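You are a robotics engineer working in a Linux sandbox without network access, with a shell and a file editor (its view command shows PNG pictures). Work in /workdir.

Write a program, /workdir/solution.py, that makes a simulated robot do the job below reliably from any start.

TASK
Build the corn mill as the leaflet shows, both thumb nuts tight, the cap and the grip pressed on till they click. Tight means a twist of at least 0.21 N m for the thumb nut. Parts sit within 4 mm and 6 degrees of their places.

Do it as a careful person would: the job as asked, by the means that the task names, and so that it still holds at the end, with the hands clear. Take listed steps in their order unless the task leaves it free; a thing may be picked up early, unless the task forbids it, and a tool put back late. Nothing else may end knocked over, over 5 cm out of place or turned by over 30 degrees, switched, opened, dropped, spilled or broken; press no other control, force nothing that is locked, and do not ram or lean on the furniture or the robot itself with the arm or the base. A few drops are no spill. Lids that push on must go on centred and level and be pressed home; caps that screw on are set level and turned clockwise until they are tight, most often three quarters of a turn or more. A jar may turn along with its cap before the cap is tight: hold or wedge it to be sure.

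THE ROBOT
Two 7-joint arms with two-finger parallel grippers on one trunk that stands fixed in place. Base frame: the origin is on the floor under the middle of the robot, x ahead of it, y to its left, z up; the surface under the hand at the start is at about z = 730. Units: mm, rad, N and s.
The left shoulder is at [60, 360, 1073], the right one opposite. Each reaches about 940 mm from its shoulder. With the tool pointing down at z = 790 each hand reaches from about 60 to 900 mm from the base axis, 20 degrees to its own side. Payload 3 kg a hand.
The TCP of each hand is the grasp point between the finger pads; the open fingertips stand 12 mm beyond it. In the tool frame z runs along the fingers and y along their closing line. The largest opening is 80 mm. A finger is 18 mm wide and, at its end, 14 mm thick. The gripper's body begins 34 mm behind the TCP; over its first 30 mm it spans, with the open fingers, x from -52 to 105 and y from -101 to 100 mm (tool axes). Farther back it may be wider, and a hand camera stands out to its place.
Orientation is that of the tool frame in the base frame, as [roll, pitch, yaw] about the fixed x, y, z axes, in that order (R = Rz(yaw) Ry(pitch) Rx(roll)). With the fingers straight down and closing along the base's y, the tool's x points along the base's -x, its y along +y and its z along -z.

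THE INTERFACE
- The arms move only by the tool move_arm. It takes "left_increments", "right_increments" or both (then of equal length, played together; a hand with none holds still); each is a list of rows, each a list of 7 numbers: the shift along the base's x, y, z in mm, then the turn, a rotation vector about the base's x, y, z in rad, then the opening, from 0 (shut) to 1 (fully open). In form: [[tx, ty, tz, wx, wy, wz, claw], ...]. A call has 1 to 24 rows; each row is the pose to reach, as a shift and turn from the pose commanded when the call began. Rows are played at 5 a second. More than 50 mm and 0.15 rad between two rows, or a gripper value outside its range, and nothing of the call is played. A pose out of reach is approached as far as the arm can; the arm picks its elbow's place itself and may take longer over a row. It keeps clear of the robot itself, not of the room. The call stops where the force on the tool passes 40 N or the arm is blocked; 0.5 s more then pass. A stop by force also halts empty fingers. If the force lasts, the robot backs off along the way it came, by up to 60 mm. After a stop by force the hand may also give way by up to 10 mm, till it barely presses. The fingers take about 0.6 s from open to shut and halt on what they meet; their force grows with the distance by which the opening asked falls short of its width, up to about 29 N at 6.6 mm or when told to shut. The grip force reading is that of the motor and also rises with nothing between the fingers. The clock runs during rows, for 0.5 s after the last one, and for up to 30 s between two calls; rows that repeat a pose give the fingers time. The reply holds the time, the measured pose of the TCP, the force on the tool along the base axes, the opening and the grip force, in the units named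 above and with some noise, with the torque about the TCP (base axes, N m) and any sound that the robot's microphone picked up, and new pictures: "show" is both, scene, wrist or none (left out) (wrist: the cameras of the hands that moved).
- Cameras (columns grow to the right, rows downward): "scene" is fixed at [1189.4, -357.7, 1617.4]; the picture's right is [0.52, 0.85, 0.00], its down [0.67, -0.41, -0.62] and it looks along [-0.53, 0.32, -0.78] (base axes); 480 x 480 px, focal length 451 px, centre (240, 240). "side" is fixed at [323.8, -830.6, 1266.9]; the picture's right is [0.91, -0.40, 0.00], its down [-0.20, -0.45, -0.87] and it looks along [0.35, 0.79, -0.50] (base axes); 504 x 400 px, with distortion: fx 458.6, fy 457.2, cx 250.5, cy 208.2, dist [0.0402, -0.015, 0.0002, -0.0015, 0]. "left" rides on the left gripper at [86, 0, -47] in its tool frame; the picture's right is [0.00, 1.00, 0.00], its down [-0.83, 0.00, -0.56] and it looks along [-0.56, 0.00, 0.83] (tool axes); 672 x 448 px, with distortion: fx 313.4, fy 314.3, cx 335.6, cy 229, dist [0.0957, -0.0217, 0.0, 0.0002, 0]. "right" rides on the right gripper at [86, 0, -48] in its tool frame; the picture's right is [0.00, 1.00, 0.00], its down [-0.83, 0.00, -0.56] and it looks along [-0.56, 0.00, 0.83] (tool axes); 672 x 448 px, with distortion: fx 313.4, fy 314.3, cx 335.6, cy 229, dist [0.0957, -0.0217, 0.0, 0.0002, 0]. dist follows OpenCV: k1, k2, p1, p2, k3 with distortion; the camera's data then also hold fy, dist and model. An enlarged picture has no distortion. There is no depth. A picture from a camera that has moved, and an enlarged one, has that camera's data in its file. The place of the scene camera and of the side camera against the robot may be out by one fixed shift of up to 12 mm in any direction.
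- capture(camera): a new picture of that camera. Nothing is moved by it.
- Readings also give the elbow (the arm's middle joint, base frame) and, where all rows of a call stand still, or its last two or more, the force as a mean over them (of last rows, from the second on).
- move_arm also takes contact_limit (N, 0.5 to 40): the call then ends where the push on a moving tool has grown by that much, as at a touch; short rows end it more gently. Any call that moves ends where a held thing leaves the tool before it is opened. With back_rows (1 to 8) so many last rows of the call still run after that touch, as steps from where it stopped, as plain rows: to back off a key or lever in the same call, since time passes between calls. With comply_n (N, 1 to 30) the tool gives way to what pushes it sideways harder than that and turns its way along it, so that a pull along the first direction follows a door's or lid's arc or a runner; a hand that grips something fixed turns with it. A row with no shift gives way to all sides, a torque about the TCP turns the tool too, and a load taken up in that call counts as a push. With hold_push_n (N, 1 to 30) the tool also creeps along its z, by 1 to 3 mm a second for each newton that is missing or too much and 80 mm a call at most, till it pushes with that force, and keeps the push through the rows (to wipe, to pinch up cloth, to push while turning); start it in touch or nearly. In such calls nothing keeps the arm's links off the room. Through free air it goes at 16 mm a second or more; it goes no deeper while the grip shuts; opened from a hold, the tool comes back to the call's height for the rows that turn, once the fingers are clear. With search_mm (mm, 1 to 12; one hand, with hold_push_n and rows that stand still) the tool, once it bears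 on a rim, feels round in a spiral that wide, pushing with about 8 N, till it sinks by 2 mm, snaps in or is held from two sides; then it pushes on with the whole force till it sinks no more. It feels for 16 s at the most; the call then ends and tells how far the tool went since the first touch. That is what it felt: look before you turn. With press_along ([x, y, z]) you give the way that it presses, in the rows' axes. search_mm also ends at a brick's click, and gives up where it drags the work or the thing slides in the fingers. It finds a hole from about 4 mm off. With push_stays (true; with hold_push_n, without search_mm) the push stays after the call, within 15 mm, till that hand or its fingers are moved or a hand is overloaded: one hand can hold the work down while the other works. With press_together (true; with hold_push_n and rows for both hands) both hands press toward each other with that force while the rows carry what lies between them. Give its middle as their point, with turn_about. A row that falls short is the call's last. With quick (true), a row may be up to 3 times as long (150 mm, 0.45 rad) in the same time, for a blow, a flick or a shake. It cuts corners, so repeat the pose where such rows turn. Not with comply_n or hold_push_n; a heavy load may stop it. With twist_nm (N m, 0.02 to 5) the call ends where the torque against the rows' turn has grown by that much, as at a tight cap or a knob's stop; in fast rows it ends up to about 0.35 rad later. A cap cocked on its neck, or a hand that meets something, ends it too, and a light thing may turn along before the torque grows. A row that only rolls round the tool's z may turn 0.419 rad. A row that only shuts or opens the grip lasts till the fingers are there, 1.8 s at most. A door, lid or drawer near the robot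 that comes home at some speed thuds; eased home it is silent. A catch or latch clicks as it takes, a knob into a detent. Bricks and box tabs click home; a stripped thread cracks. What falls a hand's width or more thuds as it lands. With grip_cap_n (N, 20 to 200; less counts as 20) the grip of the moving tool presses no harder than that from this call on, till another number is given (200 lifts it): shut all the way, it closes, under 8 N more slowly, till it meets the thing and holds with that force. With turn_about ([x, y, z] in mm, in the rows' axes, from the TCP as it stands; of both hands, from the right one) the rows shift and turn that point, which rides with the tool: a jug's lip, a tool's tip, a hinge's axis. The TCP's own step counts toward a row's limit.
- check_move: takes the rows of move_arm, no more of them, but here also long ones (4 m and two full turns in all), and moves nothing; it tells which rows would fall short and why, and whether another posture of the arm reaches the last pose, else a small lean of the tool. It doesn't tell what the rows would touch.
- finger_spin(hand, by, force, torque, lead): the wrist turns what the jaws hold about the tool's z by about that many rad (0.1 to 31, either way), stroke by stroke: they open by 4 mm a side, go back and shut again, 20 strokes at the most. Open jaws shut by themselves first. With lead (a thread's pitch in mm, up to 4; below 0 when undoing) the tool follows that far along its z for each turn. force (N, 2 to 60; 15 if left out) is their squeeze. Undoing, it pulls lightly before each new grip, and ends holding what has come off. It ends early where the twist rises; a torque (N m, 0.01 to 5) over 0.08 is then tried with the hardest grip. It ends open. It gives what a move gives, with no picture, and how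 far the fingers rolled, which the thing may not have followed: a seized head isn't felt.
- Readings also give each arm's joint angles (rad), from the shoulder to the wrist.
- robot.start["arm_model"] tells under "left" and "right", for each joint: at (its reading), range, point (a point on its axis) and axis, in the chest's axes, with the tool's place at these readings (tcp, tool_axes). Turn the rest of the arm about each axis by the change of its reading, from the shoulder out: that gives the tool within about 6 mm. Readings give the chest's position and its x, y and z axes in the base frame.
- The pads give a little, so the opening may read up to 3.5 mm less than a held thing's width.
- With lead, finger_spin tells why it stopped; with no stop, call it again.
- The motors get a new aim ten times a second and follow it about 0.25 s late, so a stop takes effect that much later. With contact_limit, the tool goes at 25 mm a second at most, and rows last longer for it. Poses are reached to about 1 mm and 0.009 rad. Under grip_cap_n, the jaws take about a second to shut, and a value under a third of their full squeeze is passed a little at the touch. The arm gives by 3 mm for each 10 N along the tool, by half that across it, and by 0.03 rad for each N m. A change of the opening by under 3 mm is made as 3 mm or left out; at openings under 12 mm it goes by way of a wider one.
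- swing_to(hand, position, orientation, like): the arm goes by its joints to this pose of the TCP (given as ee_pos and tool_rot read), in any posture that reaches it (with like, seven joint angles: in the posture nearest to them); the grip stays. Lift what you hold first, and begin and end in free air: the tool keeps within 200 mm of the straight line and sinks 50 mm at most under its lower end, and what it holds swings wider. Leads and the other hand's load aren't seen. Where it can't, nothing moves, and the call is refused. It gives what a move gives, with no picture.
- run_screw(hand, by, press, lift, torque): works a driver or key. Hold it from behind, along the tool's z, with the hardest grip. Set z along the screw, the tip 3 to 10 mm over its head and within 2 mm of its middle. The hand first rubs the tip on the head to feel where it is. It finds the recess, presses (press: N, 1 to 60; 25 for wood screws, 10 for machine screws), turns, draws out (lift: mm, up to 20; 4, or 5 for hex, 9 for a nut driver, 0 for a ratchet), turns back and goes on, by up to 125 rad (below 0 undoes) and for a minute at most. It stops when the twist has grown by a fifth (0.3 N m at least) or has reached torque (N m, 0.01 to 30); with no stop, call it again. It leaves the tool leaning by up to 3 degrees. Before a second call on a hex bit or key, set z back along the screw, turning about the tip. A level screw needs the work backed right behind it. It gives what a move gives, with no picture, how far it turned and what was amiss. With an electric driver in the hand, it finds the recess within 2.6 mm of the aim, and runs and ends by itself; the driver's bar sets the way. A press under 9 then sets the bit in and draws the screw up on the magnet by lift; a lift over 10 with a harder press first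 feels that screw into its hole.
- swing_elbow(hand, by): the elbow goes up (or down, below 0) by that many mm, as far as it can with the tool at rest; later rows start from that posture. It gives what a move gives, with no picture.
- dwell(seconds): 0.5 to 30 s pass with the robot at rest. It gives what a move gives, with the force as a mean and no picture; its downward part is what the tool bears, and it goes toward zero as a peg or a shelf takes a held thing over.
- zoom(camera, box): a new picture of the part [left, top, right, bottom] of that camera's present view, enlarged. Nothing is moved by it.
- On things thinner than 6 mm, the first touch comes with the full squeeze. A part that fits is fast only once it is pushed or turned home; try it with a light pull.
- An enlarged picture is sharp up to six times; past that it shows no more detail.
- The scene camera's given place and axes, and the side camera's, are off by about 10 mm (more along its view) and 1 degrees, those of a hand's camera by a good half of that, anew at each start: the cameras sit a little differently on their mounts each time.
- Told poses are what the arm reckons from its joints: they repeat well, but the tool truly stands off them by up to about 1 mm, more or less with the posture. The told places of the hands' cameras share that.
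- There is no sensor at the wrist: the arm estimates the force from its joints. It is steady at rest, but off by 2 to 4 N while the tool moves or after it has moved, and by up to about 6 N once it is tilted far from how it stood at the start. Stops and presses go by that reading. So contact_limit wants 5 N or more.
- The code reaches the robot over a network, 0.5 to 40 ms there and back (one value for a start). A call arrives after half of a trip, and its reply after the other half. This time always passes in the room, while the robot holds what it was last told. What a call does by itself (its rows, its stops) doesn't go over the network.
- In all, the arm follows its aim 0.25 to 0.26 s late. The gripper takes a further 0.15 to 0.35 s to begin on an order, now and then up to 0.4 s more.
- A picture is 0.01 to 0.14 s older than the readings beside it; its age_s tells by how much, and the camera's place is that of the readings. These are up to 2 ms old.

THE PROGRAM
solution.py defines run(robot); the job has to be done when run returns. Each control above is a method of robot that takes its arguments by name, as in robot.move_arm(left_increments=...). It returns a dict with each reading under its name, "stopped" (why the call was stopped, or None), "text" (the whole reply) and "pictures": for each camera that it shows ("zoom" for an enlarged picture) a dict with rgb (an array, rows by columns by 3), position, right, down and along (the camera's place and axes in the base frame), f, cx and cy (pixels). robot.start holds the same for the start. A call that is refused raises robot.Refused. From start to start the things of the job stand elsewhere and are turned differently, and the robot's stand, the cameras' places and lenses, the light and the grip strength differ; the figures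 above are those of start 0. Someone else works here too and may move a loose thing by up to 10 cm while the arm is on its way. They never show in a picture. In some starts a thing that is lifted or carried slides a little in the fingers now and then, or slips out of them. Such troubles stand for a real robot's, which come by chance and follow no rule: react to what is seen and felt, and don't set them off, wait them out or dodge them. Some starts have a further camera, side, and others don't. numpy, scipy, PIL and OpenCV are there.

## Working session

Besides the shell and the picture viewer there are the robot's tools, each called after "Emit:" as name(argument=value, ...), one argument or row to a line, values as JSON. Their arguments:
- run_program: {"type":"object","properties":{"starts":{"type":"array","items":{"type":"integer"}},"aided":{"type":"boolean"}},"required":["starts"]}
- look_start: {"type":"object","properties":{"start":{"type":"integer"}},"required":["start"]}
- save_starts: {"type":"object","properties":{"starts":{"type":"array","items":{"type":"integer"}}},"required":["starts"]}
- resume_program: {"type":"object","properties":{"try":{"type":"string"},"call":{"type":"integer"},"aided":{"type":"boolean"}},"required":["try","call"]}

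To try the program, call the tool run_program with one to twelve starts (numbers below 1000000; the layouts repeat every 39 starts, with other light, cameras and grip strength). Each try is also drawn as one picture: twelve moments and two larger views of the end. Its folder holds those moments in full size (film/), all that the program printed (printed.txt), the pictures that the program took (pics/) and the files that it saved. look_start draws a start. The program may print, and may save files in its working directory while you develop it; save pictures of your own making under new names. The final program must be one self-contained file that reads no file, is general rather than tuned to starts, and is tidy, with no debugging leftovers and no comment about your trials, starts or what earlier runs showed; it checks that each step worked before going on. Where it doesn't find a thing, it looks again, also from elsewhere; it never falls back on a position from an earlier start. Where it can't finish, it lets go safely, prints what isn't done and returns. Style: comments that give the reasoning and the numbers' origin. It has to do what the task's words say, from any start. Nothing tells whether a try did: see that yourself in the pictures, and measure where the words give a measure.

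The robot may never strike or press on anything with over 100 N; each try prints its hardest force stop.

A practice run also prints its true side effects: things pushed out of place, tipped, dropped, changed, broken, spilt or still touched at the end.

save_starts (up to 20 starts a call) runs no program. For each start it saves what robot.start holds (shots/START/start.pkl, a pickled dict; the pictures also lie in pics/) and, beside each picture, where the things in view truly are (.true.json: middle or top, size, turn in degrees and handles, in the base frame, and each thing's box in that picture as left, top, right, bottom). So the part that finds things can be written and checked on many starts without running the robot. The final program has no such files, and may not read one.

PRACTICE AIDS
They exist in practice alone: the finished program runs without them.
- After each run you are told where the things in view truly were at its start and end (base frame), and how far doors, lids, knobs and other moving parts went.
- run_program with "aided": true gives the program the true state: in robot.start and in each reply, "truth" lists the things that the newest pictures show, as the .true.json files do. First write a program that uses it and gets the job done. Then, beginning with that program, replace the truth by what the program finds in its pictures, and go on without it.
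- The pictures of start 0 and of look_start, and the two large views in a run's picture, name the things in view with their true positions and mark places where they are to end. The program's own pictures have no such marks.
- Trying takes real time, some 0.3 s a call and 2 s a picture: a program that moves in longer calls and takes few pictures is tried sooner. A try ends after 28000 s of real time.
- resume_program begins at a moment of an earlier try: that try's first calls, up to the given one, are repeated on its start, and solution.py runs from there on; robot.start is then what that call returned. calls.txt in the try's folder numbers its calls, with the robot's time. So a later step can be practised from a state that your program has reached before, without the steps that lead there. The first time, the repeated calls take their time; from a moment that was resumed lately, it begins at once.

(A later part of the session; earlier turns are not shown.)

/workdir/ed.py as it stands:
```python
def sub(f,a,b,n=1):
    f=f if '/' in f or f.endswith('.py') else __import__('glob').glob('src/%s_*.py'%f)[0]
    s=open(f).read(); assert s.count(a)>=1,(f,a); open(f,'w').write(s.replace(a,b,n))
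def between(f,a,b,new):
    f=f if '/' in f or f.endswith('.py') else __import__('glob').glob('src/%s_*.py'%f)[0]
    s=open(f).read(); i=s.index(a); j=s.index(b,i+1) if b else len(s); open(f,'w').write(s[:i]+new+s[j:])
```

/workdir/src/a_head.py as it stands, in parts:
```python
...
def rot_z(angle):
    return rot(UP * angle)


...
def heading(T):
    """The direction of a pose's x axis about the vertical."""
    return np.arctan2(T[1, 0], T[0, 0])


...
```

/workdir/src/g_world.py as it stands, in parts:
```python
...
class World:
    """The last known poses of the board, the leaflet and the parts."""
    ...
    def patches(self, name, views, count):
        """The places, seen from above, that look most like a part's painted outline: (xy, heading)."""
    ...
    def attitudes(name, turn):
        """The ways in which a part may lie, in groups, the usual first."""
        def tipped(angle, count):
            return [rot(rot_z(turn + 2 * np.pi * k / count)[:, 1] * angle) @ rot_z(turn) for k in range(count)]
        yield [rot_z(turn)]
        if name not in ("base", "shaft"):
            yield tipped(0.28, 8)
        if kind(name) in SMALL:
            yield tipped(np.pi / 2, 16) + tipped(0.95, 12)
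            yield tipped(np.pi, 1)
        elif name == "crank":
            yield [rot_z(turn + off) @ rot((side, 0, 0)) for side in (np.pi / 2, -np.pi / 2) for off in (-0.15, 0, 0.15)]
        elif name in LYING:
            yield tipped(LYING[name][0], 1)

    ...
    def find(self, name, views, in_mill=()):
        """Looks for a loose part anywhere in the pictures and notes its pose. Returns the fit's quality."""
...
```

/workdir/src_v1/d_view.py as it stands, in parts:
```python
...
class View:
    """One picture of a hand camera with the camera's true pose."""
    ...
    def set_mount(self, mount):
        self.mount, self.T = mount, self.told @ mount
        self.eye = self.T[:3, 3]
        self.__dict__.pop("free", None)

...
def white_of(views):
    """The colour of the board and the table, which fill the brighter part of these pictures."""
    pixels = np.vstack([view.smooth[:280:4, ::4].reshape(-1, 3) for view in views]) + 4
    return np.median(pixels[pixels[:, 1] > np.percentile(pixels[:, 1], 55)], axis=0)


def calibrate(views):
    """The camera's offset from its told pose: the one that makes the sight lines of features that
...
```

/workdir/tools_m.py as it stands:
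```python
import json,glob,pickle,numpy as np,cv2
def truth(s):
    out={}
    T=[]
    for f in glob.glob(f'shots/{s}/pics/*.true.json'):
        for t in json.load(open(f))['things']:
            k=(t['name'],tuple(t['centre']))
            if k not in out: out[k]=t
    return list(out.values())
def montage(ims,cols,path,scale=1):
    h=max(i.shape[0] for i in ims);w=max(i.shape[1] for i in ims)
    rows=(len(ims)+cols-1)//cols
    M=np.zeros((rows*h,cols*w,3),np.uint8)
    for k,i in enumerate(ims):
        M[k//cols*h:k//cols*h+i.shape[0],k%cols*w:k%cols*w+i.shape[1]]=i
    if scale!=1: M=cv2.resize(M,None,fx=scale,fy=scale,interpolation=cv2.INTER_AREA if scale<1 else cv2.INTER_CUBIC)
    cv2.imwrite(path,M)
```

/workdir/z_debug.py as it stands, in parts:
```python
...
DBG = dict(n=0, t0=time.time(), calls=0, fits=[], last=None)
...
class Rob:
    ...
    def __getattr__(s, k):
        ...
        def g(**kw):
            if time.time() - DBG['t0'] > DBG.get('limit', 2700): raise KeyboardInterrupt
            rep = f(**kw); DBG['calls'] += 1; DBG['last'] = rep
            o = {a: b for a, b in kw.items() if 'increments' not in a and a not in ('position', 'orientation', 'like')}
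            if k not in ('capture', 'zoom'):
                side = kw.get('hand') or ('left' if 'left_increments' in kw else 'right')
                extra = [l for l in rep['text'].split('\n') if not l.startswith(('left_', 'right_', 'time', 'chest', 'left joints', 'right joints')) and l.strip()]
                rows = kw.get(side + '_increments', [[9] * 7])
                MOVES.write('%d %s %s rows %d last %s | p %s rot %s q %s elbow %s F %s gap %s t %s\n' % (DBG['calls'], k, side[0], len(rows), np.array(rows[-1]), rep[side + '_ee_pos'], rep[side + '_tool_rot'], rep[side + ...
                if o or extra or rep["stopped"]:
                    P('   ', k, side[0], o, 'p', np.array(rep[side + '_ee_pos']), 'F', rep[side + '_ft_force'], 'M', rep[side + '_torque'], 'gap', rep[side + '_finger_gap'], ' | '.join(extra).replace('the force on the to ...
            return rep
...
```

```bash
cd /workdir && head -50 runs/030_start33/log.txt | cut -c1-220; ls runs/030_start33 | head -30
```

```text
[ 29  71s] find base q0.43 [585. -15. 823.] t0 7.5s
[ 29  73s] first_look [ 3.96  1.38 -5.79] [-0.21  0.31 -0.28] [ 1.64 -2.27  2.12] [-0.13  0.29  0.24] 73.4s
[ 29  78s] find bridge q0.71 [736. -26. 753.] t0 4.8s
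[ 29  80s] find bed q0.75 [720. 194. 763.] t0 1.7s
[ 29  84s] find runner q0.71 [797. 349. 761.] t12 4.3s
[ 29  87s] find crank q0.75 [ 722. -388.  762.] t0 2.7s
[ 29  88s] find bush q0.73 [474. 383. 751.] t0 1.1s
[ 29  89s] find nut1 q0.81 [ 547. -439.  750.] t0 1.1s
[ 29  91s] find nut2 q0.66 [ 684. -231.  750.] t0 1.3s
[ 29  92s] find grip q0.67 [ 649. -385.  763.] t0 1.1s
[ 29  93s] find cap q0.64 [ 622. -239.  751.] t0 1.4s
[ 29 101s] find pan q0.61 [549. 219. 759.] t0 7.7s
[ 29 125s] find hopper q0.69 [ 520. -249.  767.] t0 24.8s
[ 29 136s] find shaft q0.70 [590. 360. 812.] t0 10.1s
[ 38 179s]     swing_elbow l {'hand': 'left', 'by': 150} p [584.9 -14.5 954.7] F [-2.2, 1.8, -1.3] M [-0.29, -0.12, -0.22] gap 79.9 left hand out of reach, approached as far as the arm can: row 1
[ 40 183s]   fit 1 calibrate_on_base base at [584.3 -14.6 742. ] tilt 0.0 d=[-0.57  0.1  -0.  ] r=[-0.   0.  -0.9] q 0.47 
[ 40 183s] TROUBLE in calibrate_on_base the base is not where it was
[ 40 183s] Trouble: the base is not where it was
[ 71 255s] find base q0.41 [576. -18. 823.] t0 2.7s
[ 71 256s] first_look [ 3.22  2.   -5.66] [-0.2   0.37 -0.25] [ 1.47 -2.7   2.59] [-0.14  0.3   0.21] 63.8s
[ 71 257s] find bridge q0.73 [736. -26. 753.] t0 1.6s
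[ 71 258s] find bed q0.78 [720. 194. 763.] t0 0.7s
[ 71 260s] find runner q0.76 [797. 349. 761.] t12 1.7s
[ 71 263s] find crank q0.68 [ 722. -388.  762.] t0 2.9s
[ 71 263s] find bush q0.84 [475. 383. 751.] t0 0.5s
[ 71 264s] find nut1 q0.72 [ 684. -231.  750.] t0 0.9s
[ 71 265s] find nut2 q0.79 [ 547. -440.  750.] t0 1.2s
[ 71 267s] find grip q0.65 [ 649. -384.  763.] t0 1.1s
[ 71 268s] find cap q0.66 [ 622. -240.  751.] t0 1.3s
[ 71 275s] find pan q0.66 [550. 219. 759.] t0 6.9s
[ 71 280s] find hopper q0.71 [ 520. -249.  767.] t0 5.6s
[ 71 283s] find shaft q0.65 [590. 359. 813.] t1 2.1s
[ 80 325s]     swing_elbow l {'hand': 'left', 'by': 150} p [576.6 -17.2 954. ] F [-1.5, 0.3, -0.2] M [-0.15, -0.19, -0.12] gap 79.9 left hand out of reach, approached as far as the arm can: row 1
[ 82 328s]   fit 2 calibrate_on_base base at [577.2 -17.4 742. ] tilt 0.0 d=[ 0.73  0.33 -0.  ] r=[ 0. -0. -1.] q 0.48 
[ 82 328s] TROUBLE in calibrate_on_base the base is not where it was
[ 82 328s] Trouble: the base is not where it was
[ 93 347s]     swing_to l {'hand': 'left'} p [ 490.4  166.8 1053.1] F [-0.2, 1.4, -1.2] M [-0.27, 0.15, -0.13] gap 79.9 
[103 371s]     swing_to l {'hand': 'left'} p [ 579.5  372.8 1080.6] F [1.2, -0.3, -0.4] M [-0.04, 0.11, -0.08] gap 79.9 
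[116 401s] find base q0.48 [579. -18. 825.] t0 3.9s
[116 402s] first_look [ 4.83  2.49 -7.21] [-0.3   0.26 -0.26] [ 1.6  -3.39  2.78] [-0.11  0.23  0.25] 65.9s
[116 404s] find bridge q0.79 [737. -27. 753.] t0 1.8s
[116 405s] find bed q0.79 [723. 194. 763.] t0 0.7s
[116 407s] find runner q0.67 [798. 350. 762.] t12 1.7s
[116 408s] find crank q0.76 [ 721. -389.  762.] t0 1.4s
[116 408s] find bush q0.83 [475. 383. 752.] t0 0.5s
[116 409s] find nut1 q0.74 [ 684. -231.  750.] t0 0.6s
[116 410s] find nut2 q0.73 [ 546. -440.  750.] t0 0.6s
[116 410s] find grip q0.74 [ 649. -385.  763.] t0 0.6s
[116 411s] find cap q0.74 [ 622. -240.  751.] t0 0.6s
[116 415s] find pan q0.61 [550. 219. 759.] t0 4.0s
calls.txt
film
film.png
fit_001.jpg
fit_002.jpg
fit_003.jpg
fit_004.jpg
fit_005.jpg
fit_006.jpg
log.txt
moves.log
pics
printed.txt
solution.py
```

```bash
cd /workdir && ls -la runs/030_start33 | tail -12; ls runs/030_start33/pics | head; python3 - <<'E'
from tools_m import truth
for s in (1,33,38,0):
    print(s,[ (t['centre'],t['yaw']) for t in truth(s) if t['name'] in('mill base','mill bridge')])
E
```

```text
-rw-r--r--  1 agent agent 1194627 Jan  1  1970 film.png
-rw-r--r--  1 agent agent   77698 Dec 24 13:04 fit_001.jpg
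-rw-r--r--  1 agent agent   78838 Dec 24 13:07 fit_002.jpg
-rw-r--r--  1 agent agent   78125 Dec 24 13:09 fit_003.jpg
-rw-r--r--  1 agent agent   78224 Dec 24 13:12 fit_004.jpg
-rw-r--r--  1 agent agent   78167 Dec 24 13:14 fit_005.jpg
-rw-r--r--  1 agent agent   77936 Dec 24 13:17 fit_006.jpg
-rw-r--r--  1 agent agent   10312 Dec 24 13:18 log.txt
-rw-r--r--  1 agent agent   44701 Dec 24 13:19 moves.log
drwxr-xr-x  2 agent agent   12288 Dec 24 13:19 pics
-rw-r--r--  1 agent agent     196 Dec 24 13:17 printed.txt
-rw-r--r--  1 agent agent  110627 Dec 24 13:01 solution.py
000_left.json
000_left.png
000_right.json
000_right.png
000_scene.json
000_scene.png
000_side.json
000_side.png
003_left.json
003_left.png
1 [([623.0, -34.0, 823.0], 107.0), ([785.0, -25.0, 755.0], -90.0)]
33 [([581.0, -15.0, 823.0], -78.0), ([735.0, -25.0, 755.0], -90.0)]
38 [([588.0, 35.0, 823.0], -105.0), ([735.0, 25.0, 755.0], -90.0)]
0 [([645.0, -33.0, 823.0], -91.0), ([780.0, -34.0, 755.0], -91.0)]
```

```bash
cd /workdir && cat src/d_view.py; ls runs/030_start33/pics | grep png | head -30; cat runs/030_start33/pics/003_left.json
```

```text
# ----------------------------------------------------------------------------------------------
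# Pictures and model fitting
# ----------------------------------------------------------------------------------------------

# The hand camera's nominal pose in the tool frame (columns: the picture's right, down, along).
CAMERA = pose((85.7, 0.0, -47.5), np.array([[0, 1, 0], [-0.8268, 0, -0.5625], [-0.5625, 0, 0.8268]]).T)


# The paints as log(red / green) and log(blue / green), with the board as white, and their spreads.
PAINTS = {"green": (-0.5, -0.2, 0.3, 0.3), "brass": (0.23, -0.95, 0.25, 0.45), "red": (0.95, -0.07, 0.45, 0.4),
          "wood": (0.23, -0.32, 0.13, 0.2), "stone": (0.0, 0.02, 0.13, 0.17), "black": (0.0, 0.05, 0.16, 0.22)}
DARK = {"stone": -0.5, "black": -0.8}  # the log of the brightness, against the board's, that these stay under


class View:
    """One picture of a hand camera with the camera's true pose."""

    def __init__(self, picture, mount, white, gap):
        axes = np.array([picture["right"], picture["down"], picture["along"]], float).T
        self.told = pose(picture["position"], Rotation.from_matrix(axes).as_matrix())
        self.rgb = np.asarray(picture["rgb"])
        self.size = np.array(self.rgb.shape[1::-1])
        self.f = np.array([picture["f"], picture.get("fy", picture["f"])])
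        self.centre = np.array([picture["cx"], picture["cy"]]) - 0.5  # pixel centres are whole numbers
        self.k1, self.k2 = picture.get("dist", (0, 0))[:2]
        self.white, self.gap = white, gap
        self.set_mount(mount)

    def smooth(self):
        return cv2.GaussianBlur(self.rgb.astype(np.float32), (0, 0), 0.8)

    def tensor(self):
        """The colour gradient's strength by direction, spread over about 1.5 mm or pixels."""
        blur = np.clip(self.f[0] / 500, 1.0, 3.0)
        log = cv2.GaussianBlur(np.log(self.smooth + 25), (0, 0), blur)
        gx, gy = (cv2.Sobel(log, -1, *order, scale=blur / 8) for order in ((1, 0), (0, 1)))
        return cv2.GaussianBlur(np.dstack([(gx * gx).sum(2), (gx * gy).sum(2), (gy * gy).sum(2)]), (0, 0), blur * 0.8)

    def free(self):
        """1 where the fingers do not cover the picture."""
        tool = self.told @ inv(CAMERA)
        return self.uncovered([(FINGER, tool @ pose(R=rot_z(turn)) @ pose((0, self.gap / 2, 0))) for turn in (0, np.pi)])

    def uncovered(self, things):
        mask = np.ones(self.rgb.shape[:2], np.uint8)
        for shape, T in things:
            for solid in shape.solids:
                points = apply(T, solid.hull)
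                points = points[(points - self.eye) @ self.T[:3, 2] > 15]
                if len(points) > 2:
                    cv2.fillConvexPoly(mask, cv2.convexHull(self.project(points).astype(np.int32)), 0)
        return mask

    def paint(self, colour, pixels):
        """How well the pixels show a paint, from 0 to 1."""
        log = np.log((sample(self.smooth, pixels) + 4) / self.white)
        red, blue, red_spread, blue_spread = PAINTS[colour]
        off = ((log[..., 0] - log[..., 1] - red) / red_spread) ** 2 + ((log[..., 2] - log[..., 1] - blue) / blue_spread) ** 2
        return np.clip(1.6 - off, 0, 1) * np.clip((DARK.get(colour, 9) - log[..., 1]) / 0.25 + 0.5, 0, 1)

    def set_mount(self, mount):
        self.mount, self.T = mount, self.told @ mount
        self.eye = self.T[:3, 3]
        self.__dict__.pop("free", None)

    def project(self, points):
        v = (points - self.eye) @ self.T[:3, :3]
        u = v[..., :2] / np.maximum(v[..., 2:], 1.0)
        r2 = np.minimum((u * u).sum(-1, keepdims=True), 2.0)
        return u * (1 + self.k1 * r2 + self.k2 * r2 * r2) * self.f + self.centre

    def local_rays(self, pixels):
        u = seen = (np.asarray(pixels, float) - self.centre) / self.f
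        for _ in range(6):
            r2 = (u * u).sum(-1, keepdims=True)
            u = seen / (1 + self.k1 * r2 + self.k2 * r2 * r2)
        return unit(np.concatenate([u, np.ones_like(u[..., :1])], -1))

    def rays(self, pixels):
        return self.local_rays(pixels) @ self.T[:3, :3].T

    def at_height(self, pixels, z):
        rays = self.rays(pixels)
        return self.eye + rays * (z - self.eye[2]) / np.minimum(rays[..., 2:], -1e-3)

    def shows(self, pixels, mask=None):
        """Which pixels lie in the picture and not on the fingers."""
        within = np.clip(pixels, 3, self.size - 4)
        column, row = np.moveaxis(within.astype(int), -1, 0)
        return (within == pixels).all(-1) & ((self.free if mask is None else mask)[row, column] > 0)

    def scale(self, point):
        """Pixels per mm at a point."""
        return self.f[0] / max((point - self.eye) @ self.T[:3, 2], 20.0)


def sample(image, pixels):
    """Bilinear samples of an image at an array of pixels of shape (rows, columns, 2)."""
    return cv2.remap(image, pixels.astype(np.float32), None, cv2.INTER_LINEAR, borderMode=cv2.BORDER_REPLICATE)


def white_of(views):
    """The colour of the board and the table, which fill the brighter part of these pictures."""
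    pixels = np.vstack([view.smooth[:280:4, ::4].reshape(-1, 3) for view in views]) + 4
    return np.median(pixels[pixels[:, 1] > np.percentile(pixels[:, 1], 55)], axis=0)


def calibrate(views):
    """The camera's offset from its told pose: the one that makes the sight lines of features that
    are matched between pictures meet. Also returns the features' places."""
    sift = cv2.SIFT_create(2500, contrastThreshold=0.012, enable_precise_upscale=True)
    features = []
    for view in views:
        keys, descriptors = sift.detectAndCompute(cv2.cvtColor(view.rgb, cv2.COLOR_RGB2GRAY), view.free)
        features.append((np.array([key.pt for key in keys]), descriptors))
    first, second, rays = [], [], []
    for i, j in itertools.combinations(range(len(views)), 2):
        (a, da), (b, db) = features[i], features[j]
        if min(len(a), len(b)) < 10 or np.linalg.norm(views[i].eye - views[j].eye) < 30:
            continue
        for best, other in cv2.BFMatcher().knnMatch(da, db, k=2):
            u, v = a[best.queryIdx], b[best.trainIdx]
            if best.distance < 0.72 * other.distance and np.linalg.norm(u - v) > 5:  # not the fingers
                first.append(i)
                second.append(j)
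                rays.append([views[i].local_rays(u), views[j].local_rays(v)])
    rays, told = np.array(rays).reshape(-1, 2, 3), np.array([view.told for view in views])

    def meet(x):
        T = told @ pose(x[:3], rot(x[3:]))
        a = np.einsum("nij,nj->ni", T[first, :3, :3], rays[:, 0])
        b = np.einsum("nij,nj->ni", T[second, :3, :3], rays[:, 1])
        base, normal = T[second, :3, 3] - T[first, :3, 3], np.cross(a, b)
        depth = (np.cross(base, b) * normal).sum(1) / ((normal ** 2).sum(1) + 1e-12)
        return (unit(normal) * base).sum(1), depth, T[first, :3, 3] + a * depth[:, None], normal

    x = np.zeros(6)
    spread = np.array([6, 6, 8, 0.01, 0.01, 0.01])  # how far the task says that a mount is out
    _, depth, _, normal = meet(x)
    good = (depth > 100) & (depth < 800) & (np.linalg.norm(normal, axis=1) > 0.08)
    if good.sum() < 30:
        return np.eye(4), np.zeros((0, 3))
    for softness in (4.0, 1.5, 0.4):
        x = least_squares(lambda x: np.r_[meet(x)[0][good], 0.3 * x / spread], x,
                          loss="cauchy", f_scale=softness, x_scale=spread).x
    miss, _, places, _ = meet(x)
    good &= abs(miss) < 1.5
    return pose(x[:3], rot(x[3:])), places[good]


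000_left.png
000_right.png
000_scene.png
000_side.png
003_left.png
005_left.png
008_left.png
010_left.png
013_left.png
015_left.png
017_left.png
020_right.png
022_right.png
024_right.png
026_right.png
029_right.png
031_right.png
033_right.png
037_left.png
040_left.png
042_left.png
047_left.png
053_left.png
055_left.png
058_left.png
060_left.png
063_left.png
065_left.png
067_left.png
070_right.png
{"position": [494.2, 329.6, 1128.4], "right": [0.0029, 1.0, -0.0004], "down": [0.827, -0.0022, 0.5622], "along": [0.5622, -0.002, -0.827], "f": 313.4, "cx": 335.6, "cy": 229.0, "fy": 314.3, "dist": [0.0957, -0.0217, 0.0, 0.0002, 0], "model": "radial", "age_s": 0.037}
```

```bash
cd /workdir && python3 - <<'E'
from ed import *
sub('g','''        yield [rot_z(turn)]
''','''        # Over the length of the base or the bridge, the paint's rough heading is too far out for the edges to be found.
        yield [rot_z(turn + off) for off in (np.arange(-4, 5) * 0.035 if name in ("base", "bridge") else [0])]
''')
sub('z_debug.py',"if time.time() - DBG['t0'] > DBG.get('limit', 2700): raise KeyboardInterrupt","if time.time() - DBG['t0'] > DBG.get('limit', 4800) or DBG['calls'] > 1300: raise KeyboardInterrupt")
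E
cat > t15.py <<'E'
from dev import *
import json,sys,time
from PIL import Image
def load(run,ns,side):
    out=[]
    for n in ns:
        p='runs/%s/pics/%03d_%s'%(run,n,side); d=json.load(open(p+'.json')); d['rgb']=np.array(Image.open(p+'.png').convert('RGB')); out.append(View(d,np.eye(4),None,80))
    return out
run='030_start33'
for L,R in (([3,5,8,10,13,15,17],[20,22,24,26,29,31,33]),):
    views=[]
    for ns,side in ((L,'left'),(R,'right')):
        own=load(run,ns,side); m,_=calibrate(own); w=white_of(own)
        for v in own: v.set_mount(m); v.white=w
        views+=own
    W=World(); print([(xy,np.degrees(t)) for xy,t in W.patches('base',views,3)])
    t=time.time(); print(W.find('base',views), W.poses['base'][:3,3], np.degrees(heading(W.poses['base'])), time.time()-t)
E
OMP_NUM_THREADS=1 OPENBLAS_NUM_THREADS=1 python3 t15.py
```

```text
[(array([582., -16.]), np.float64(105.0)), (array([630., -86.]), np.float64(0.0)), (array([632., -86.]), np.float64(0.0))]
0.5945714504563943 [581.69 -16.48 742.07] 102.19601566498298 4.7843523025512695
```

```bash
cd /workdir && grep -n -E "short|Trouble|====" runs/030_start14/log.txt | cut -c1-260; echo; grep -n -E "short|Trouble|====" runs/030_start11/log.txt | cut -c1-260;  echo; grep -n -E "short|Trouble|====" runs/030_start16/log.txt | cut -c1-260
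```

```text
25:[ 51 225s] ==== pick bridge left cost 6.34 pick [834.  43. 768.] yaw -90 lean 13 place [505.  46. 748.] yaw -90 lean 0
38:[ 64 284s] ==== pick pan left cost 0.44 pick [602. 206. 764.] yaw -37 lean 0 place [628. -10. 783.] yaw -64 lean 0
53:[ 79 336s] ==== pick bed left cost 0.42 pick [821. 244. 780.] yaw -8 lean 0 place [700.  25. 818.] yaw -41 lean 0
66:[ 94 384s] ==== pick runner left cost 0.41 pick [803. 432. 781.] yaw -28 lean 0 place [700.  25. 840.] yaw -41 lean 0
79:[109 433s] ==== pick hopper right cost 0.22 pick [ 631. -302.  798.] yaw 11 lean 0 place [643.  50. 882.] yaw 66 lean 0
92:[125 480s] ==== pick shaft left cost 0.33 pick [691. 409. 872.] yaw -3 lean 0 place [700.  25. 921.] yaw -25 lean 0
105:[141 533s] ==== pick bridge left cost 1.85 pick [505.  27. 745.] yaw -90 lean 0 place [700.  24. 904.] yaw -90 lean 0
119:[156 584s] ==== pick nut1 right cost 1.11 pick [ 561. -191.  760.] yaw 15 lean 12 place [699. 133. 916.] yaw 53 lean 12
142:[184 693s]     move_arm r {} p [698.9 129.9 971.3] F [0.1, -1.1, -0.6] M [0.17, -0.04, -0.01] gap 50.0 right hand out of reach, approached as far as the arm can: row 5 (row 5: the arm is stretched; short by 2.0 mm and 0.07 rad)
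143:[185 694s]     move_arm r {} p [697.1 130.  951.4] F [-1.3, -0.1, -0.7] M [-0.06, -0.11, 0.0] gap 50.0 right hand out of reach, approached as far as the arm can: row 1 (row 1: the arm is stretched; short by 10.0 mm and 0.017 rad)
149:[210 1828s] ==== pick nut2 right cost 1.34 pick [ 773. -153.  758.] yaw 90 lean 0 place [702. -84. 915.] yaw 48 lean 0
150:[211 1831s]     move_arm r {} p [697.  130.9 940.6] F [-0.9, -0.3, -0.4] M [0.03, -0.12, -0.03] gap 51.1 right hand out of reach, approached as far as the arm can: row 2 (row 2: the arm is stretched; short by 34.0 mm and 0.0 rad)
151:[211 1831s] Trouble: the right arm falls short
153:[215 1841s] ==== take_stock nut2
157:[242 1921s] ==== pick nut2 right cost 1.53 pick [ 773. -153.  758.] yaw 120 lean 0 place [699. -83. 915.] yaw 76 lean 0
174:[286 2697s] ==== pick bush left cost 1.17 pick [509. 391. 754.] yaw 8 lean 0 place [698.  24. 905.] yaw -83 lean 0

26:[ 51 219s] ==== pick bridge left cost 1.08 pick [785.  74. 765.] yaw -90 lean 0 place [386.  76. 745.] yaw -90 lean 0
39:[ 63 257s] ==== pick pan left cost 0.39 pick [469. 238. 764.] yaw -25 lean 0 place [572.  63. 783.] yaw -81 lean 0
55:[ 80 308s] ==== pick bed left cost 0.36 pick [771. 294. 778.] yaw -3 lean 0 place [650.  74. 818.] yaw -49 lean 0
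71:[ 97 360s] ==== pick runner left cost 1.46 pick [855. 497. 778.] yaw 15 lean 13 place [649.  76. 842.] yaw -57 lean 24
87:[116 419s] ==== pick hopper right cost 0.48 pick [448. -46. 783.] yaw 30 lean 19 place [594.  99. 883.] yaw 67 lean 0
100:[132 464s] ==== pick shaft left cost 0.34 pick [641. 460. 870.] yaw 3 lean 1 place [651.  75. 922.] yaw -30 lean 0
115:[148 518s] ==== pick bridge right cost 1.68 pick [386.  76. 744.] yaw 90 lean 0 place [650.  74. 904.] yaw 90 lean 0
129:[165 565s] ==== pick nut1 right cost 1.19 pick [ 827. -249.  760.] yaw -5 lean 12 place [650. 182. 917.] yaw 53 lean 12
146:[206 962s] ==== pick nut2 right cost 1.53 pick [722. -85. 758.] yaw 106 lean 0 place [652. -33. 915.] yaw 53 lean 0
147:[207 966s]     move_arm r {} p [648.9 182.  963.1] F [-0.1, 2.0, -0.6] M [-0.14, -0.16, 0.05] gap 50.8 right hand out of reach, approached as far as the arm can: row 2 (row 2: the arm is stretched; short by 11.0 mm and 0.0 rad)
148:[207 966s] Trouble: the right arm falls short
149:[210 972s] ==== take_stock nut2
150:[234 1790s]     move_arm r {} p [ 669.6   21.3 1055.9] F [-0.4, 0.0, -0.3] M [0.15, -0.26, 0.09] gap 50.8 right hand out of reach, approached as far as the arm can: row 8 (row 8: the arm is stretched; short by 4.0 mm and 0.017 rad)
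151:[234 1790s] Trouble: the right arm falls short
153:[239 1800s] ==== take_stock nut2
157:[266 1875s] ==== pick nut2 right cost 1.72 pick [722. -85. 758.] yaw 136 lean 0 place [650. -33. 916.] yaw 79 lean 0
174:[308 2632s] ==== pick bush left cost 1.18 pick [489. 488. 752.] yaw 1 lean 0 place [650.  75. 905.] yaw -91 lean 0
179:[312 2639s] ==== pick bush left cost 1.28 pick [488. 488. 752.] yaw -1 lean 8 place [650.  75. 905.] yaw -91 lean 0

29:[ 56 220s] ==== pick bridge right cost 1.58 pick [785. -25. 767.] yaw 90 lean 5 place [387. -24. 746.] yaw 90 lean 0
41:[ 68 260s] ==== pick pan left cost 0.37 pick [477. 166. 764.] yaw -41 lean 0 place [587. -71. 783.] yaw -53 lean 0
56:[ 86 311s] ==== pick bed left cost 0.35 pick [770. 195. 780.] yaw -12 lean 0 place [650. -25. 818.] yaw -42 lean 0
69:[103 359s] ==== pick runner left cost 0.49 pick [784. 400. 780.] yaw 49 lean 0 place [650. -25. 840.] yaw -41 lean 0
82:[118 403s] ==== pick hopper right cost 0.22 pick [ 504. -195.  798.] yaw 22 lean 0 place [595.   2. 882.] yaw 64 lean 0
98:[134 452s] ==== pick shaft left cost 0.35 pick [641. 359. 872.] yaw -2 lean 1 place [651. -23. 922.] yaw -27 lean 0
111:[150 500s] ==== pick bridge left cost 1.77 pick [387. -24. 744.] yaw -90 lean 0 place [651. -25. 903.] yaw -90 lean 0
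133:[173 562s] ==== pick nut1 right cost 0.71 pick [ 708. -401.  758.] yaw -49 lean 0 place [651.  83. 914.] yaw 49 lean 0
152:[213 843s] Trouble: stopped in row 9 (right hand): the force on the tool passed its limit at 40 N (the readings are from after the stop); the commanded pose is now the measured one
157:[217 851s] ==== take_stock nut1
191:[257 1786s] ==== pick nut2 right cost 1.09 pick [ 712. -214.  758.] yaw 82 lean 0 place [ 651. -132.  915.] yaw 51 lean 0
248:[304 2517s] ==== pick bush left cost 1.27 pick [587. 374. 765.] yaw -11 lean 0 place [651. -24. 905.] yaw -83 lean 0
284:[331 2595s] ==== pick crank right cost 0.87 pick [ 761. -340.  759.] yaw 4 lean 0 place [650. -24. 917.] yaw -0 lean 0
308:[347 2646s] ==== pick cap right cost 0.96 pick [ 785. -224.  759.] yaw -1 lean 0 place [651. -23. 942.] yaw 30 lean 0
```

```bash
cd /workdir && sed -n 133,190p runs/030_start16/log.txt | cut -c1-250; awk '$1>=180 && $1<=214' runs/030_start16/moves.log | cut -c1-260
```

```text
[173 562s] ==== pick nut1 right cost 0.71 pick [ 708. -401.  758.] yaw -49 lean 0 place [651.  83. 914.] yaw 49 lean 0
[176 570s]   fit 46 refit nut at [ 705.8 -400.9  742.7] tilt 2.0 d=[-1.73  0.04  0.71] r=[ 1.4 -1.4  0. ] q 0.84 
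[176 570s]   fit 47 lie nut at [ 705.4 -401.2  742.9] tilt 0.0 d=[-0.7  -0.2   0.92] r=[ 0.  -0.   0.1] q 0.81 
[176 571s]   fit 48 lie nut at [ 706.  -401.1  742.7] tilt 2.0 d=[-0.44 -0.4  -1.55] r=[ 9.3 11.4  0.2] q 0.81 
[176 571s]   fit 49 lie nut at [ 708.4 -407.3  745.5] tilt 41.0 d=[ 4.08  0.05 -5.37] r=[15.6 -3.7  9.5] q 0.63 
[176 571s]   fit 50 lie nut at [ 705.6 -401.6  763.4] tilt 180.0 d=[-1.98  2.41  5.38] r=[ 0.  -0.   0.1] q 0.50 
[177 575s]     move_arm r {'contact_limit': 10} p [ 705.5 -400.5  758.3] F [-1.0, -1.4, 0.2] M [0.09, -0.2, 0.02] gap 51.0 
[179 584s]     move_arm r {'contact_limit': 25} p [ 705.1 -400.1  793.3] F [0.5, 0.0, -2.0] M [-0.06, 0.0, 0.2] gap 27.6 
[182 602s]   fit 51 look_in_hand nut at [618.4 114.6 917.8] tilt 0.3 d=[ 0.97  2.1  -0.4 ] r=[ 0.1  0.2 -0. ] q 0.98 
[182 602s] look_in_hand hold [-2.22  0.64 16.4 ] [ 0. -0. -1.] 1.4s
[183 603s]   fit 52 look_at_mill base at [651.2 -23.9 741.8] tilt 0.0 d=[-0.03  1.09  0.6 ] r=[-0.   0.   0.1] q 0.76 
[184 605s]   fit 53 look_at_mill post at [650.9  84.7 741.8] tilt 0.1 d=[ 0.08  0.56 -0.02] r=[ 0.1  0.  -0. ] q 0.80 
[187 615s]     move_arm r {'contact_limit': 7.0} p [649.8  82.6 915.8] F [1.0, -1.1, 0.6] M [0.07, -0.03, 0.03] gap 27.6 stopped in row 1 (right hand): TOUCH
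[187 615s] lower foot h 157.6 off [-0.22  0.12] 10.2s
[190 621s]   fit 54 measure_in_mill nut at [650.1  83.6 900.1] tilt 0.9 d=[-0.64 -1.01  2.29] r=[-0.5  0.7  0. ] q 0.85 
[190 621s] measure_in_mill nut1 h 158.3 (home 150) 1.2s
[192 624s]     swing_elbow r {'hand': 'right', 'by': 150} p [650.1  83.9 972.1] F [-0.5, 0.2, 0.1] M [-0.01, -0.2, 0.08] gap 49.6 right hand out of reach, approached as far as the arm can: row 1
[194 627s]     move_arm r {'contact_limit': 7.0} p [650.7  83.5 916.5] F [0.1, 0.3, 1.0] M [-0.02, -0.08, 0.03] gap 49.6 
[213 843s]     move_arm r {} p [650.5  83.9 909.1] F [1.8, -0.3, -0.7] M [-0.09, 0.17, 0.18] gap 27.6 stops so far: 1, the hardest at 40 N | stopped in row 9 (right hand): the force on the tool passed its limit at 40 N (the readings are from after th
[213 843s] Trouble: stopped in row 9 (right hand): the force on the tool passed its limit at 40 N (the readings are from after the stop); the commanded pose is now the measured one
[214 846s]     move_arm r {} p [650.5  83.9 909.1] F [0.5, 0.2, -0.5] M [-0.14, -0.13, 0.07] gap 49.6 stops so far: 1, the hardest at 40 N
[215 850s]     move_arm r {} p [ 579.8 -424.  1079.5] F [-0.2, 0.3, 0.2] M [-0.11, -0.16, 0.02] gap 49.6 stops so far: 1, the hardest at 40 N
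[216 851s]     swing_to r {'hand': 'right'} p [ 579.9 -423.8 1079.5] F [-0.3, 1.2, 0.7] M [-0.2, -0.16, 0.0] gap 49.6 stops so far: 1, the hardest at 40 N
[217 851s]     move_arm l {} p [ 580.4  376.  1080.3] F [0.4, 0.1, -0.4] M [0.25, -0.12, 0.13] gap 53.8 stops so far: 1, the hardest at 40 N
[217 851s] ==== take_stock nut1
[219 854s]     move_arm l {} p [ 629.8  267.6 1069.8] F [0.8, -1.0, 0.0] M [0.23, -0.04, -0.16] gap 53.8 stops so far: 1, the hardest at 40 N
[221 857s]     move_arm l {} p [ 689.4  235.3 1050.4] F [-0.6, 0.1, 0.0] M [0.14, -0.18, 0.08] gap 53.8 stops so far: 1, the hardest at 40 N
[223 860s]     move_arm l {} p [ 630.4  106.2 1039.4] F [0.2, 1.1, -0.9] M [-0.03, -0.03, 0.04] gap 53.8 stops so far: 1, the hardest at 40 N
[225 866s]     move_arm l {} p [ 670.   265.6 1030.6] F [1.0, -1.3, -0.3] M [0.08, 0.15, 0.15] gap 53.8 stops so far: 1, the hardest at 40 N
[227 870s]     move_arm l {} p [ 671.1   -3.1 1060. ] F [-0.9, -0.1, -0.9] M [0.17, -0.2, -0.16] gap 53.8 stops so far: 1, the hardest at 40 N
[229 875s]     move_arm l {} p [ 629.4   26.1 1030.1] F [-0.1, -0.4, 0.1] M [0.23, -0.03, 0.16] gap 53.8 stops so far: 1, the hardest at 40 N
[231 878s]     move_arm l {} p [ 579.5  376.1 1079.3] F [0.2, -2.2, -0.8] M [0.46, -0.13, -0.04] gap 53.8 stops so far: 1, the hardest at 40 N
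[233 882s]     move_arm r {} p [ 629.6 -315.  1070.1] F [0.9, 0.5, -0.9] M [-0.1, 0.1, -0.05] gap 49.6 stops so far: 1, the hardest at 40 N
[235 885s]     move_arm r {} p [ 690.2 -283.3 1049.8] F [0.9, 0.9, -0.3] M [-0.19, -0.07, 0.12] gap 49.6 stops so far: 1, the hardest at 40 N
[237 889s]     move_arm r {} p [ 630.1 -153.1 1040.3] F [0.4, 0.8, -1.2] M [-0.07, -0.04, 0.09] gap 49.6 stops so far: 1, the hardest at 40 N
[239 894s]     move_arm r {} p [ 670.2 -314.4 1029.6] F [0.1, 1.1, 1.7] M [0.03, -0.08, -0.08] gap 49.6 stops so far: 1, the hardest at 40 N
[241 898s]     move_arm r {} p [ 669.9  -43.7 1059.8] F [0.4, -1.1, 1.0] M [0.14, -0.04, 0.01] gap 49.6 stops so far: 1, the hardest at 40 N
[243 902s]     move_arm r {} p [ 630.3  -73.6 1029.8] F [0.5, 1.2, 0.1] M [-0.13, -0.04, -0.01] gap 49.6 stops so far: 1, the hardest at 40 N
[244 913s]   fit 55 follow_mill base at [650.4 -23.6 741.7] tilt 0.0 d=[-0.82  0.26 -0.12] r=[ 0. -0. -0.] q 0.68 
[244 913s] follow_mill q 0.68 [650.43 -23.62 741.7 ] 9.8s
[244 916s] find nut1 q0.79 [650.  83. 900.] t0 1.1s
[244 921s] find grip q0.71 [ 869. -302.  741.] t86 4.6s
[245 937s]     move_arm r {} p [ 579.7 -424.3 1080.6] F [0.0, 0.0, 0.2] M [-0.07, -0.08, 0.12] gap 49.6 stops so far: 1, the hardest at 40 N
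[246 940s]     move_arm l {} p [601.2  94.  989.5] F [-0.1, 0.7, 1.0] M [0.06, -0.13, -0.04] gap 59.8 stops so far: 1, the hardest at 40 N
[247 942s]   fit 56 refit nut at [649.3  83.3 892.1] tilt 0.6 d=[-0.52 -0.2   0.06] r=[ 0.3  0.5 -0. ] q 0.93 
[247 942s] inspect nut1 left t0 21.0s
[248 944s]     move_arm l {} p [650.   83.9 989.8] F [-1.3, -0.5, -0.2] M [0.14, -0.23, 0.07] gap 50.8 stops so far: 1, the hardest at 40 N
[249 945s]     swing_elbow l {'hand': 'left', 'by': 150} p [649.9  83.8 990. ] F [-1.3, -0.5, -0.3] M [0.14, -0.22, 0.07] gap 50.8 left hand out of reach, approached as far as the arm can: row 1 | stops so far: 1, the hardest at 40 N
[250 946s]     move_arm l {} p [649.5  82.9 933.5] F [0.8, -0.2, -0.2] M [0.25, 0.05, 0.03] gap 50.8 stops so far: 1, the hardest at 40 N
[251 948s]     move_arm l {'contact_limit': 7.0} p [649.3  82.7 908.2] F [0.1, -0.3, 1.1] M [0.09, -0.21, 0.07] gap 50.8 stops so far: 1, the hardest at 40 N
[252 958s]     move_arm l {} p [649.   82.8 908.3] F [-1.0, 0.6, 0.3] M [0.08, 0.04, -0.02] gap 27.6 stops so far: 1, the hardest at 40 N
[253 964s]     move_arm l {} p [649.4  82.7 907.6] F [0.7, -1.2, -0.5] M [0.31, 0.14, 0.03] gap 36.4 stops so far: 1, the hardest at 40 N
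[254 980s]     move_arm l {} p [648.9  82.9 908.2] F [0.3, -1.1, 1.5] M [0.34, 0.13, -0.09] gap 27.6 stops so far: 1, the hardest at 40 N
[255 985s]     move_arm l {} p [649.   82.8 907.3] F [-0.2, -1.3, 1.0] M [0.36, -0.04, -0.04] gap 36.6 stops so far: 1, the hardest at 40 N
[256 986s]   fit 57 measure_in_mill nut at [649.5  83.2 891.5] tilt 0.3 d=[ 0.1  -0.07 -0.17] r=[-0.  -0.3  0. ] q 0.92 
[256 986s] measure_in_mill nut1 h 149.8 (home 150) 1.3s
[257 1782s]     finger_spin l {'hand': 'left', 'by': 2, 'force': 60, 'torque': 0.32, 'lead': 1.25} p [649.2  82.8 907.3] F [0.1, -1.9, 0.2] M [0.35, -0.03, 0.06] gap 42.6 stops so far: 1, the hardest at 40 N | fingers rolled: 0.017 | strokes: 2 | sto
[257 1786s] plan nut2 nut2 right cost 1.09 pick [ 712. -214.  758.] yaw 82 lean 0 place [ 651. -132.  915.] yaw 51 lean 0 4.5s
180 move_arm r rows 18 last [-110.18  299.42  144.     -0.      0.      1.22    0.  ] | p [594.5, -100.8, 936.5] rot [3.142, -0.005, -2.773] q [0.25, 0.309, 0.211, 2.033, -0.087, 0.813, 0.141] elbow [223.0, -300.9, 1350.1] F [0.6, 1.7, -0.6] gap 27.6 t 288.6
181 move_arm r rows 9 last [ 22.45 213.25  -2.28   0.    -0.     0.49   0.  ] | p [617.5, 112.5, 934.2] rot [3.141, -0.002, -2.283] q [0.483, 0.731, 0.298, 1.374, -0.225, 1.072, -0.04] elbow [287.8, -212.9, 1254.8] F [0.9, 0.9, -0.9] gap 27.6 t 290.9
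185 move_arm r rows 4 last [ 32.5  -30.05   4.02  -0.    -0.    -0.     0.  ] | p [649.9, 81.8, 938.4] rot [-3.138, 0.007, -2.283] q [0.436, 0.744, 0.286, 1.342, -0.222, 1.08, -0.105] elbow [297.1, -224.0, 1251.9] F [0.0, 0.7, -0.8] gap 27.6 t 292.4
186 move_arm r rows 2 last [  0.1    0.65 -10.18  -0.01   0.    -0.     0.  ] | p [649.7, 82.6, 928.1] rot [-3.14, -0.002, -2.283] q [0.442, 0.763, 0.283, 1.333, -0.223, 1.079, -0.103] elbow [298.8, -221.8, 1246.9] F [-0.7, 0.4, -0.4] gap 27.6 t 293.4
187 move_arm r rows 1 last [  0.3   -0.15 -15.88   0.    -0.     0.     0.  ] | p [649.8, 82.6, 915.8] rot [-3.138, -0.002, -2.283] q [0.442, 0.777, 0.279, 1.342, -0.229, 1.056, -0.101] elbow [301.0, -219.9, 1242.9] F [1.0, -1.1, 0.6] gap 27.6 t 294.7
188 move_arm r rows 1 last [0.   0.   0.   0.   0.   0.   0.62] | p [650.7, 83.4, 915.7] rot [-3.138, -0.002, -2.281] q [0.443, 0.78, 0.279, 1.337, -0.229, 1.058, -0.101] elbow [302.0, -219.8, 1242.2] F [0.4, -0.3, 0.8] gap 49.6 t 295.8
189 move_arm r rows 4 last [ 0.    0.   56.64  0.   -0.   -0.    0.62] | p [650.3, 82.6, 972.5] rot [-3.138, -0.002, -2.283] q [0.44, 0.717, 0.29, 1.293, -0.209, 1.161, -0.112] elbow [292.1, -225.0, 1258.9] F [1.2, 0.3, 1.2] gap 49.6 t 297.1
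191 move_arm r rows 6 last [0.06 1.17 0.   0.   0.   0.57 0.63] | p [650.3, 84.2, 973.0] rot [-3.136, -0.005, -1.709] q [0.382, 0.733, 0.38, 1.288, -0.281, 1.171, -0.649] elbow [298.0, -231.2, 1257.0] F [1.6, 0.9, 0.8] gap 49.6 t 298.9
192 swing_elbow r rows 1 last [9 9 9 9 9 9 9] | p [650.1, 83.9, 972.1] rot [-3.138, -0.002, -1.709] q [0.59, 0.7, 0.079, 1.297, -0.059, 1.147, -0.757] elbow [277.9, -205.9, 1261.9] F [-0.5, 0.2, 0.1] gap 49.6 t 300.1
193 move_arm r rows 2 last [  0.26  -0.13 -30.99   0.     0.    -0.     0.63] | p [650.3, 83.7, 941.2] rot [3.14, 0.005, -1.709] q [0.585, 0.73, 0.084, 1.328, -0.058, 1.086, -0.761] elbow [283.0, -203.9, 1254.0] F [0.9, 0.2, 0.5] gap 49.6 t 301.0
194 move_arm r rows 2 last [  0.06   0.07 -25.09  -0.01  -0.    -0.     0.63] | p [650.7, 83.5, 916.5] rot [-3.136, -0.002, -1.709] q [0.588, 0.759, 0.079, 1.342, -0.068, 1.04, -0.754] elbow [287.0, -201.0, 1246.0] F [0.1, 0.3, 1.0] gap 49.6 t 302.7
195 move_arm r rows 7 last [-0.   -0.   -0.   -0.   -0.   -2.25  0.  ] | p [650.9, 83.3, 916.0] rot [3.14, -0.004, 2.309] q [0.845, 0.78, -0.281, 1.337, 0.23, 1.056, 1.361] elbow [262.0, -166.9, 1241.9] F [1.0, -2.5, -0.3] gap 27.6 t 305.0
196 move_arm r rows 13 last [-0.   -0.   -0.45  0.    0.    4.5   0.46] | p [651.4, 84.0, 916.0] rot [-3.142, -0.005, 0.539] q [0.314, 0.819, 0.466, 1.328, -0.382, 1.077, -2.85] elbow [315.8, -238.0, 1235.4] F [0.3, -0.5, 0.9] gap 36.4 t 308.5
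197 move_arm r rows 12 last [-0.  -0.  -0.  -0.  -0.  -4.5  0. ] | p [650.6, 83.5, 915.1] rot [3.14, -0.003, 2.319] q [0.855, 0.782, -0.293, 1.339, 0.241, 1.054, 1.346] elbow [261.0, -164.8, 1242.1] F [0.3, 0.9, 0.8] gap 28.0 t 312.5
198 move_arm r rows 13 last [-0.   -0.   -0.9   0.    0.    4.5   0.46] | p [650.2, 84.3, 914.7] rot [-3.135, -0.005, 0.532] q [0.298, 0.822, 0.485, 1.335, -0.393, 1.073, -2.836] elbow [317.0, -239.9, 1234.9] F [-1.0, 1.1, -0.1] gap 37.2 t 316.6
199 move_arm r rows 12 last [-0.  -0.  -0.  -0.  -0.  -4.5  0. ] | p [650.8, 83.4, 914.1] rot [3.14, -0.005, 2.317] q [0.867, 0.787, -0.311, 1.339, 0.257, 1.056, 1.339] elbow [260.0, -163.1, 1241.0] F [1.3, -0.1, -1.2] gap 28.0 t 320.1
200 move_arm r rows 13 last [-0.   -0.   -0.9   0.    0.    4.5   0.46] | p [650.5, 84.2, 914.9] rot [-3.142, -0.005, 0.538] q [0.314, 0.819, 0.466, 1.333, -0.382, 1.073, -2.845] elbow [315.9, -238.0, 1235.2] F [0.6, -1.3, -0.6] gap 37.0 t 323.7
201 move_arm r rows 12 last [-0.  -0.  -0.  -0.  -0.  -4.5  0. ] | p [650.5, 83.5, 913.7] rot [3.14, -0.005, 2.312] q [0.853, 0.784, -0.291, 1.339, 0.243, 1.052, 1.353] elbow [260.8, -165.1, 1241.0] F [0.1, -2.1, -0.2] gap 27.6 t 327.0
202 move_arm r rows 13 last [-0.   -0.   -0.9   0.    0.    4.5   0.46] | p [650.3, 84.0, 913.0] rot [3.141, -0.003, 0.543] q [0.298, 0.826, 0.489, 1.333, -0.401, 1.077, -2.841] elbow [318.0, -240.0, 1234.0] F [-1.1, 0.8, 0.5] gap 36.8 t 330.5
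203 move_arm r rows 12 last [-0.  -0.  -0.  -0.  -0.  -4.5  0. ] | p [650.5, 83.6, 912.0] rot [3.14, -0.005, 2.316] q [0.862, 0.789, -0.304, 1.339, 0.253, 1.052, 1.342] elbow [261.1, -164.0, 1240.1] F [0.0, -0.3, 0.2] gap 28.4 t 334.0
204 move_arm r rows 13 last [-0.   -0.   -0.9   0.    0.    4.5   0.46] | p [650.7, 84.1, 912.5] rot [-3.138, -0.004, 0.54] q [0.307, 0.824, 0.476, 1.332, -0.389, 1.073, -2.847] elbow [316.9, -238.9, 1234.1] F [-0.2, 1.0, -1.0] gap 36.2 t 337.3
205 move_arm r rows 12 last [-0.  -0.  -0.  -0.  -0.  -4.5  0. ] | p [650.2, 83.9, 911.5] rot [3.14, 0.0, 2.314] q [0.85, 0.785, -0.284, 1.34, 0.232, 1.047, 1.356] elbow [261.9, -165.0, 1241.0] F [1.5, -0.4, 0.2] gap 27.6 t 340.4
206 move_arm r rows 13 last [-0.   -0.   -0.9   0.    0.    4.5   0.46] | p [650.3, 84.0, 911.6] rot [3.14, -0.007, 0.536] q [0.319, 0.819, 0.457, 1.339, -0.38, 1.065, -2.843] elbow [315.9, -237.0, 1235.0] F [-0.4, 1.2, 2.0] gap 36.4 t 344.0
207 move_arm r rows 12 last [-0.  -0.  -0.  -0.  -0.  -4.5  0. ] | p [650.3, 83.5, 910.8] rot [3.138, -0.003, 2.318] q [0.862, 0.789, -0.304, 1.34, 0.251, 1.047, 1.34] elbow [260.9, -163.9, 1240.0] F [-0.5, -0.2, 1.3] gap 28.0 t 348.0
208 move_arm r rows 13 last [-0.   -0.   -0.9   0.    0.    4.5   0.46] | p [651.2, 83.1, 911.5] rot [-3.137, -0.004, 0.538] q [0.305, 0.826, 0.476, 1.333, -0.389, 1.07, -2.847] elbow [317.9, -239.1, 1234.0] F [0.5, -0.5, -0.7] gap 37.2 t 351.5
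209 move_arm r rows 12 last [-0.  -0.  -0.  -0.  -0.  -4.5  0. ] | p [650.4, 83.7, 910.8] rot [3.14, -0.003, 2.314] q [0.85, 0.787, -0.286, 1.34, 0.237, 1.045, 1.353] elbow [262.1, -164.8, 1240.1] F [0.9, -0.9, -1.3] gap 27.8 t 354.8
210 move_arm r rows 13 last [-0.   -0.   -0.9   0.    0.    4.5   0.46] | p [650.9, 84.2, 909.9] rot [-3.138, -0.005, 0.532] q [0.314, 0.824, 0.464, 1.335, -0.382, 1.065, -2.841] elbow [317.2, -238.1, 1233.1] F [0.5, 0.4, 0.6] gap 36.8 t 359.1
211 move_arm r rows 12 last [-0.  -0.  -0.  -0.  -0.  -4.5  0. ] | p [650.3, 84.1, 909.0] rot [3.138, -0.005, 2.332] q [0.855, 0.789, -0.291, 1.342, 0.244, 1.044, 1.332] elbow [262.0, -164.0, 1240.0] F [2.4, 0.2, 1.1] gap 27.8 t 362.2
212 move_arm r rows 13 last [-0.   -0.   -0.9   0.    0.    4.5   0.46] | p [650.9, 83.4, 909.0] rot [-3.141, -0.005, 0.539] q [0.3, 0.829, 0.483, 1.335, -0.403, 1.068, -2.838] elbow [317.9, -240.1, 1232.0] F [1.6, -0.5, 0.1] gap 36.8 t 365.7
213 move_arm r rows 12 last [-0.  -0.  -0.  -0.  -0.  -4.5  0. ] | p [650.5, 83.9, 909.1] rot [3.14, 0.002, -1.868] q [0.597, 0.77, 0.065, 1.342, -0.051, 1.031, -0.604] elbow [288.1, -198.9, 1242.9] F [1.8, -0.3, -0.7] gap 27.6 t 368.0
214 move_arm r rows 1 last [0.   0.   0.   0.   0.   0.   0.62] | p [650.5, 83.9, 909.1] rot [3.14, 0.002, -1.868] q [0.597, 0.77, 0.066, 1.342, -0.051, 1.031, -0.604] elbow [288.1, -198.9, 1242.9] F [0.5, 0.2, -0.5] gap 49.6 t 369.1
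```

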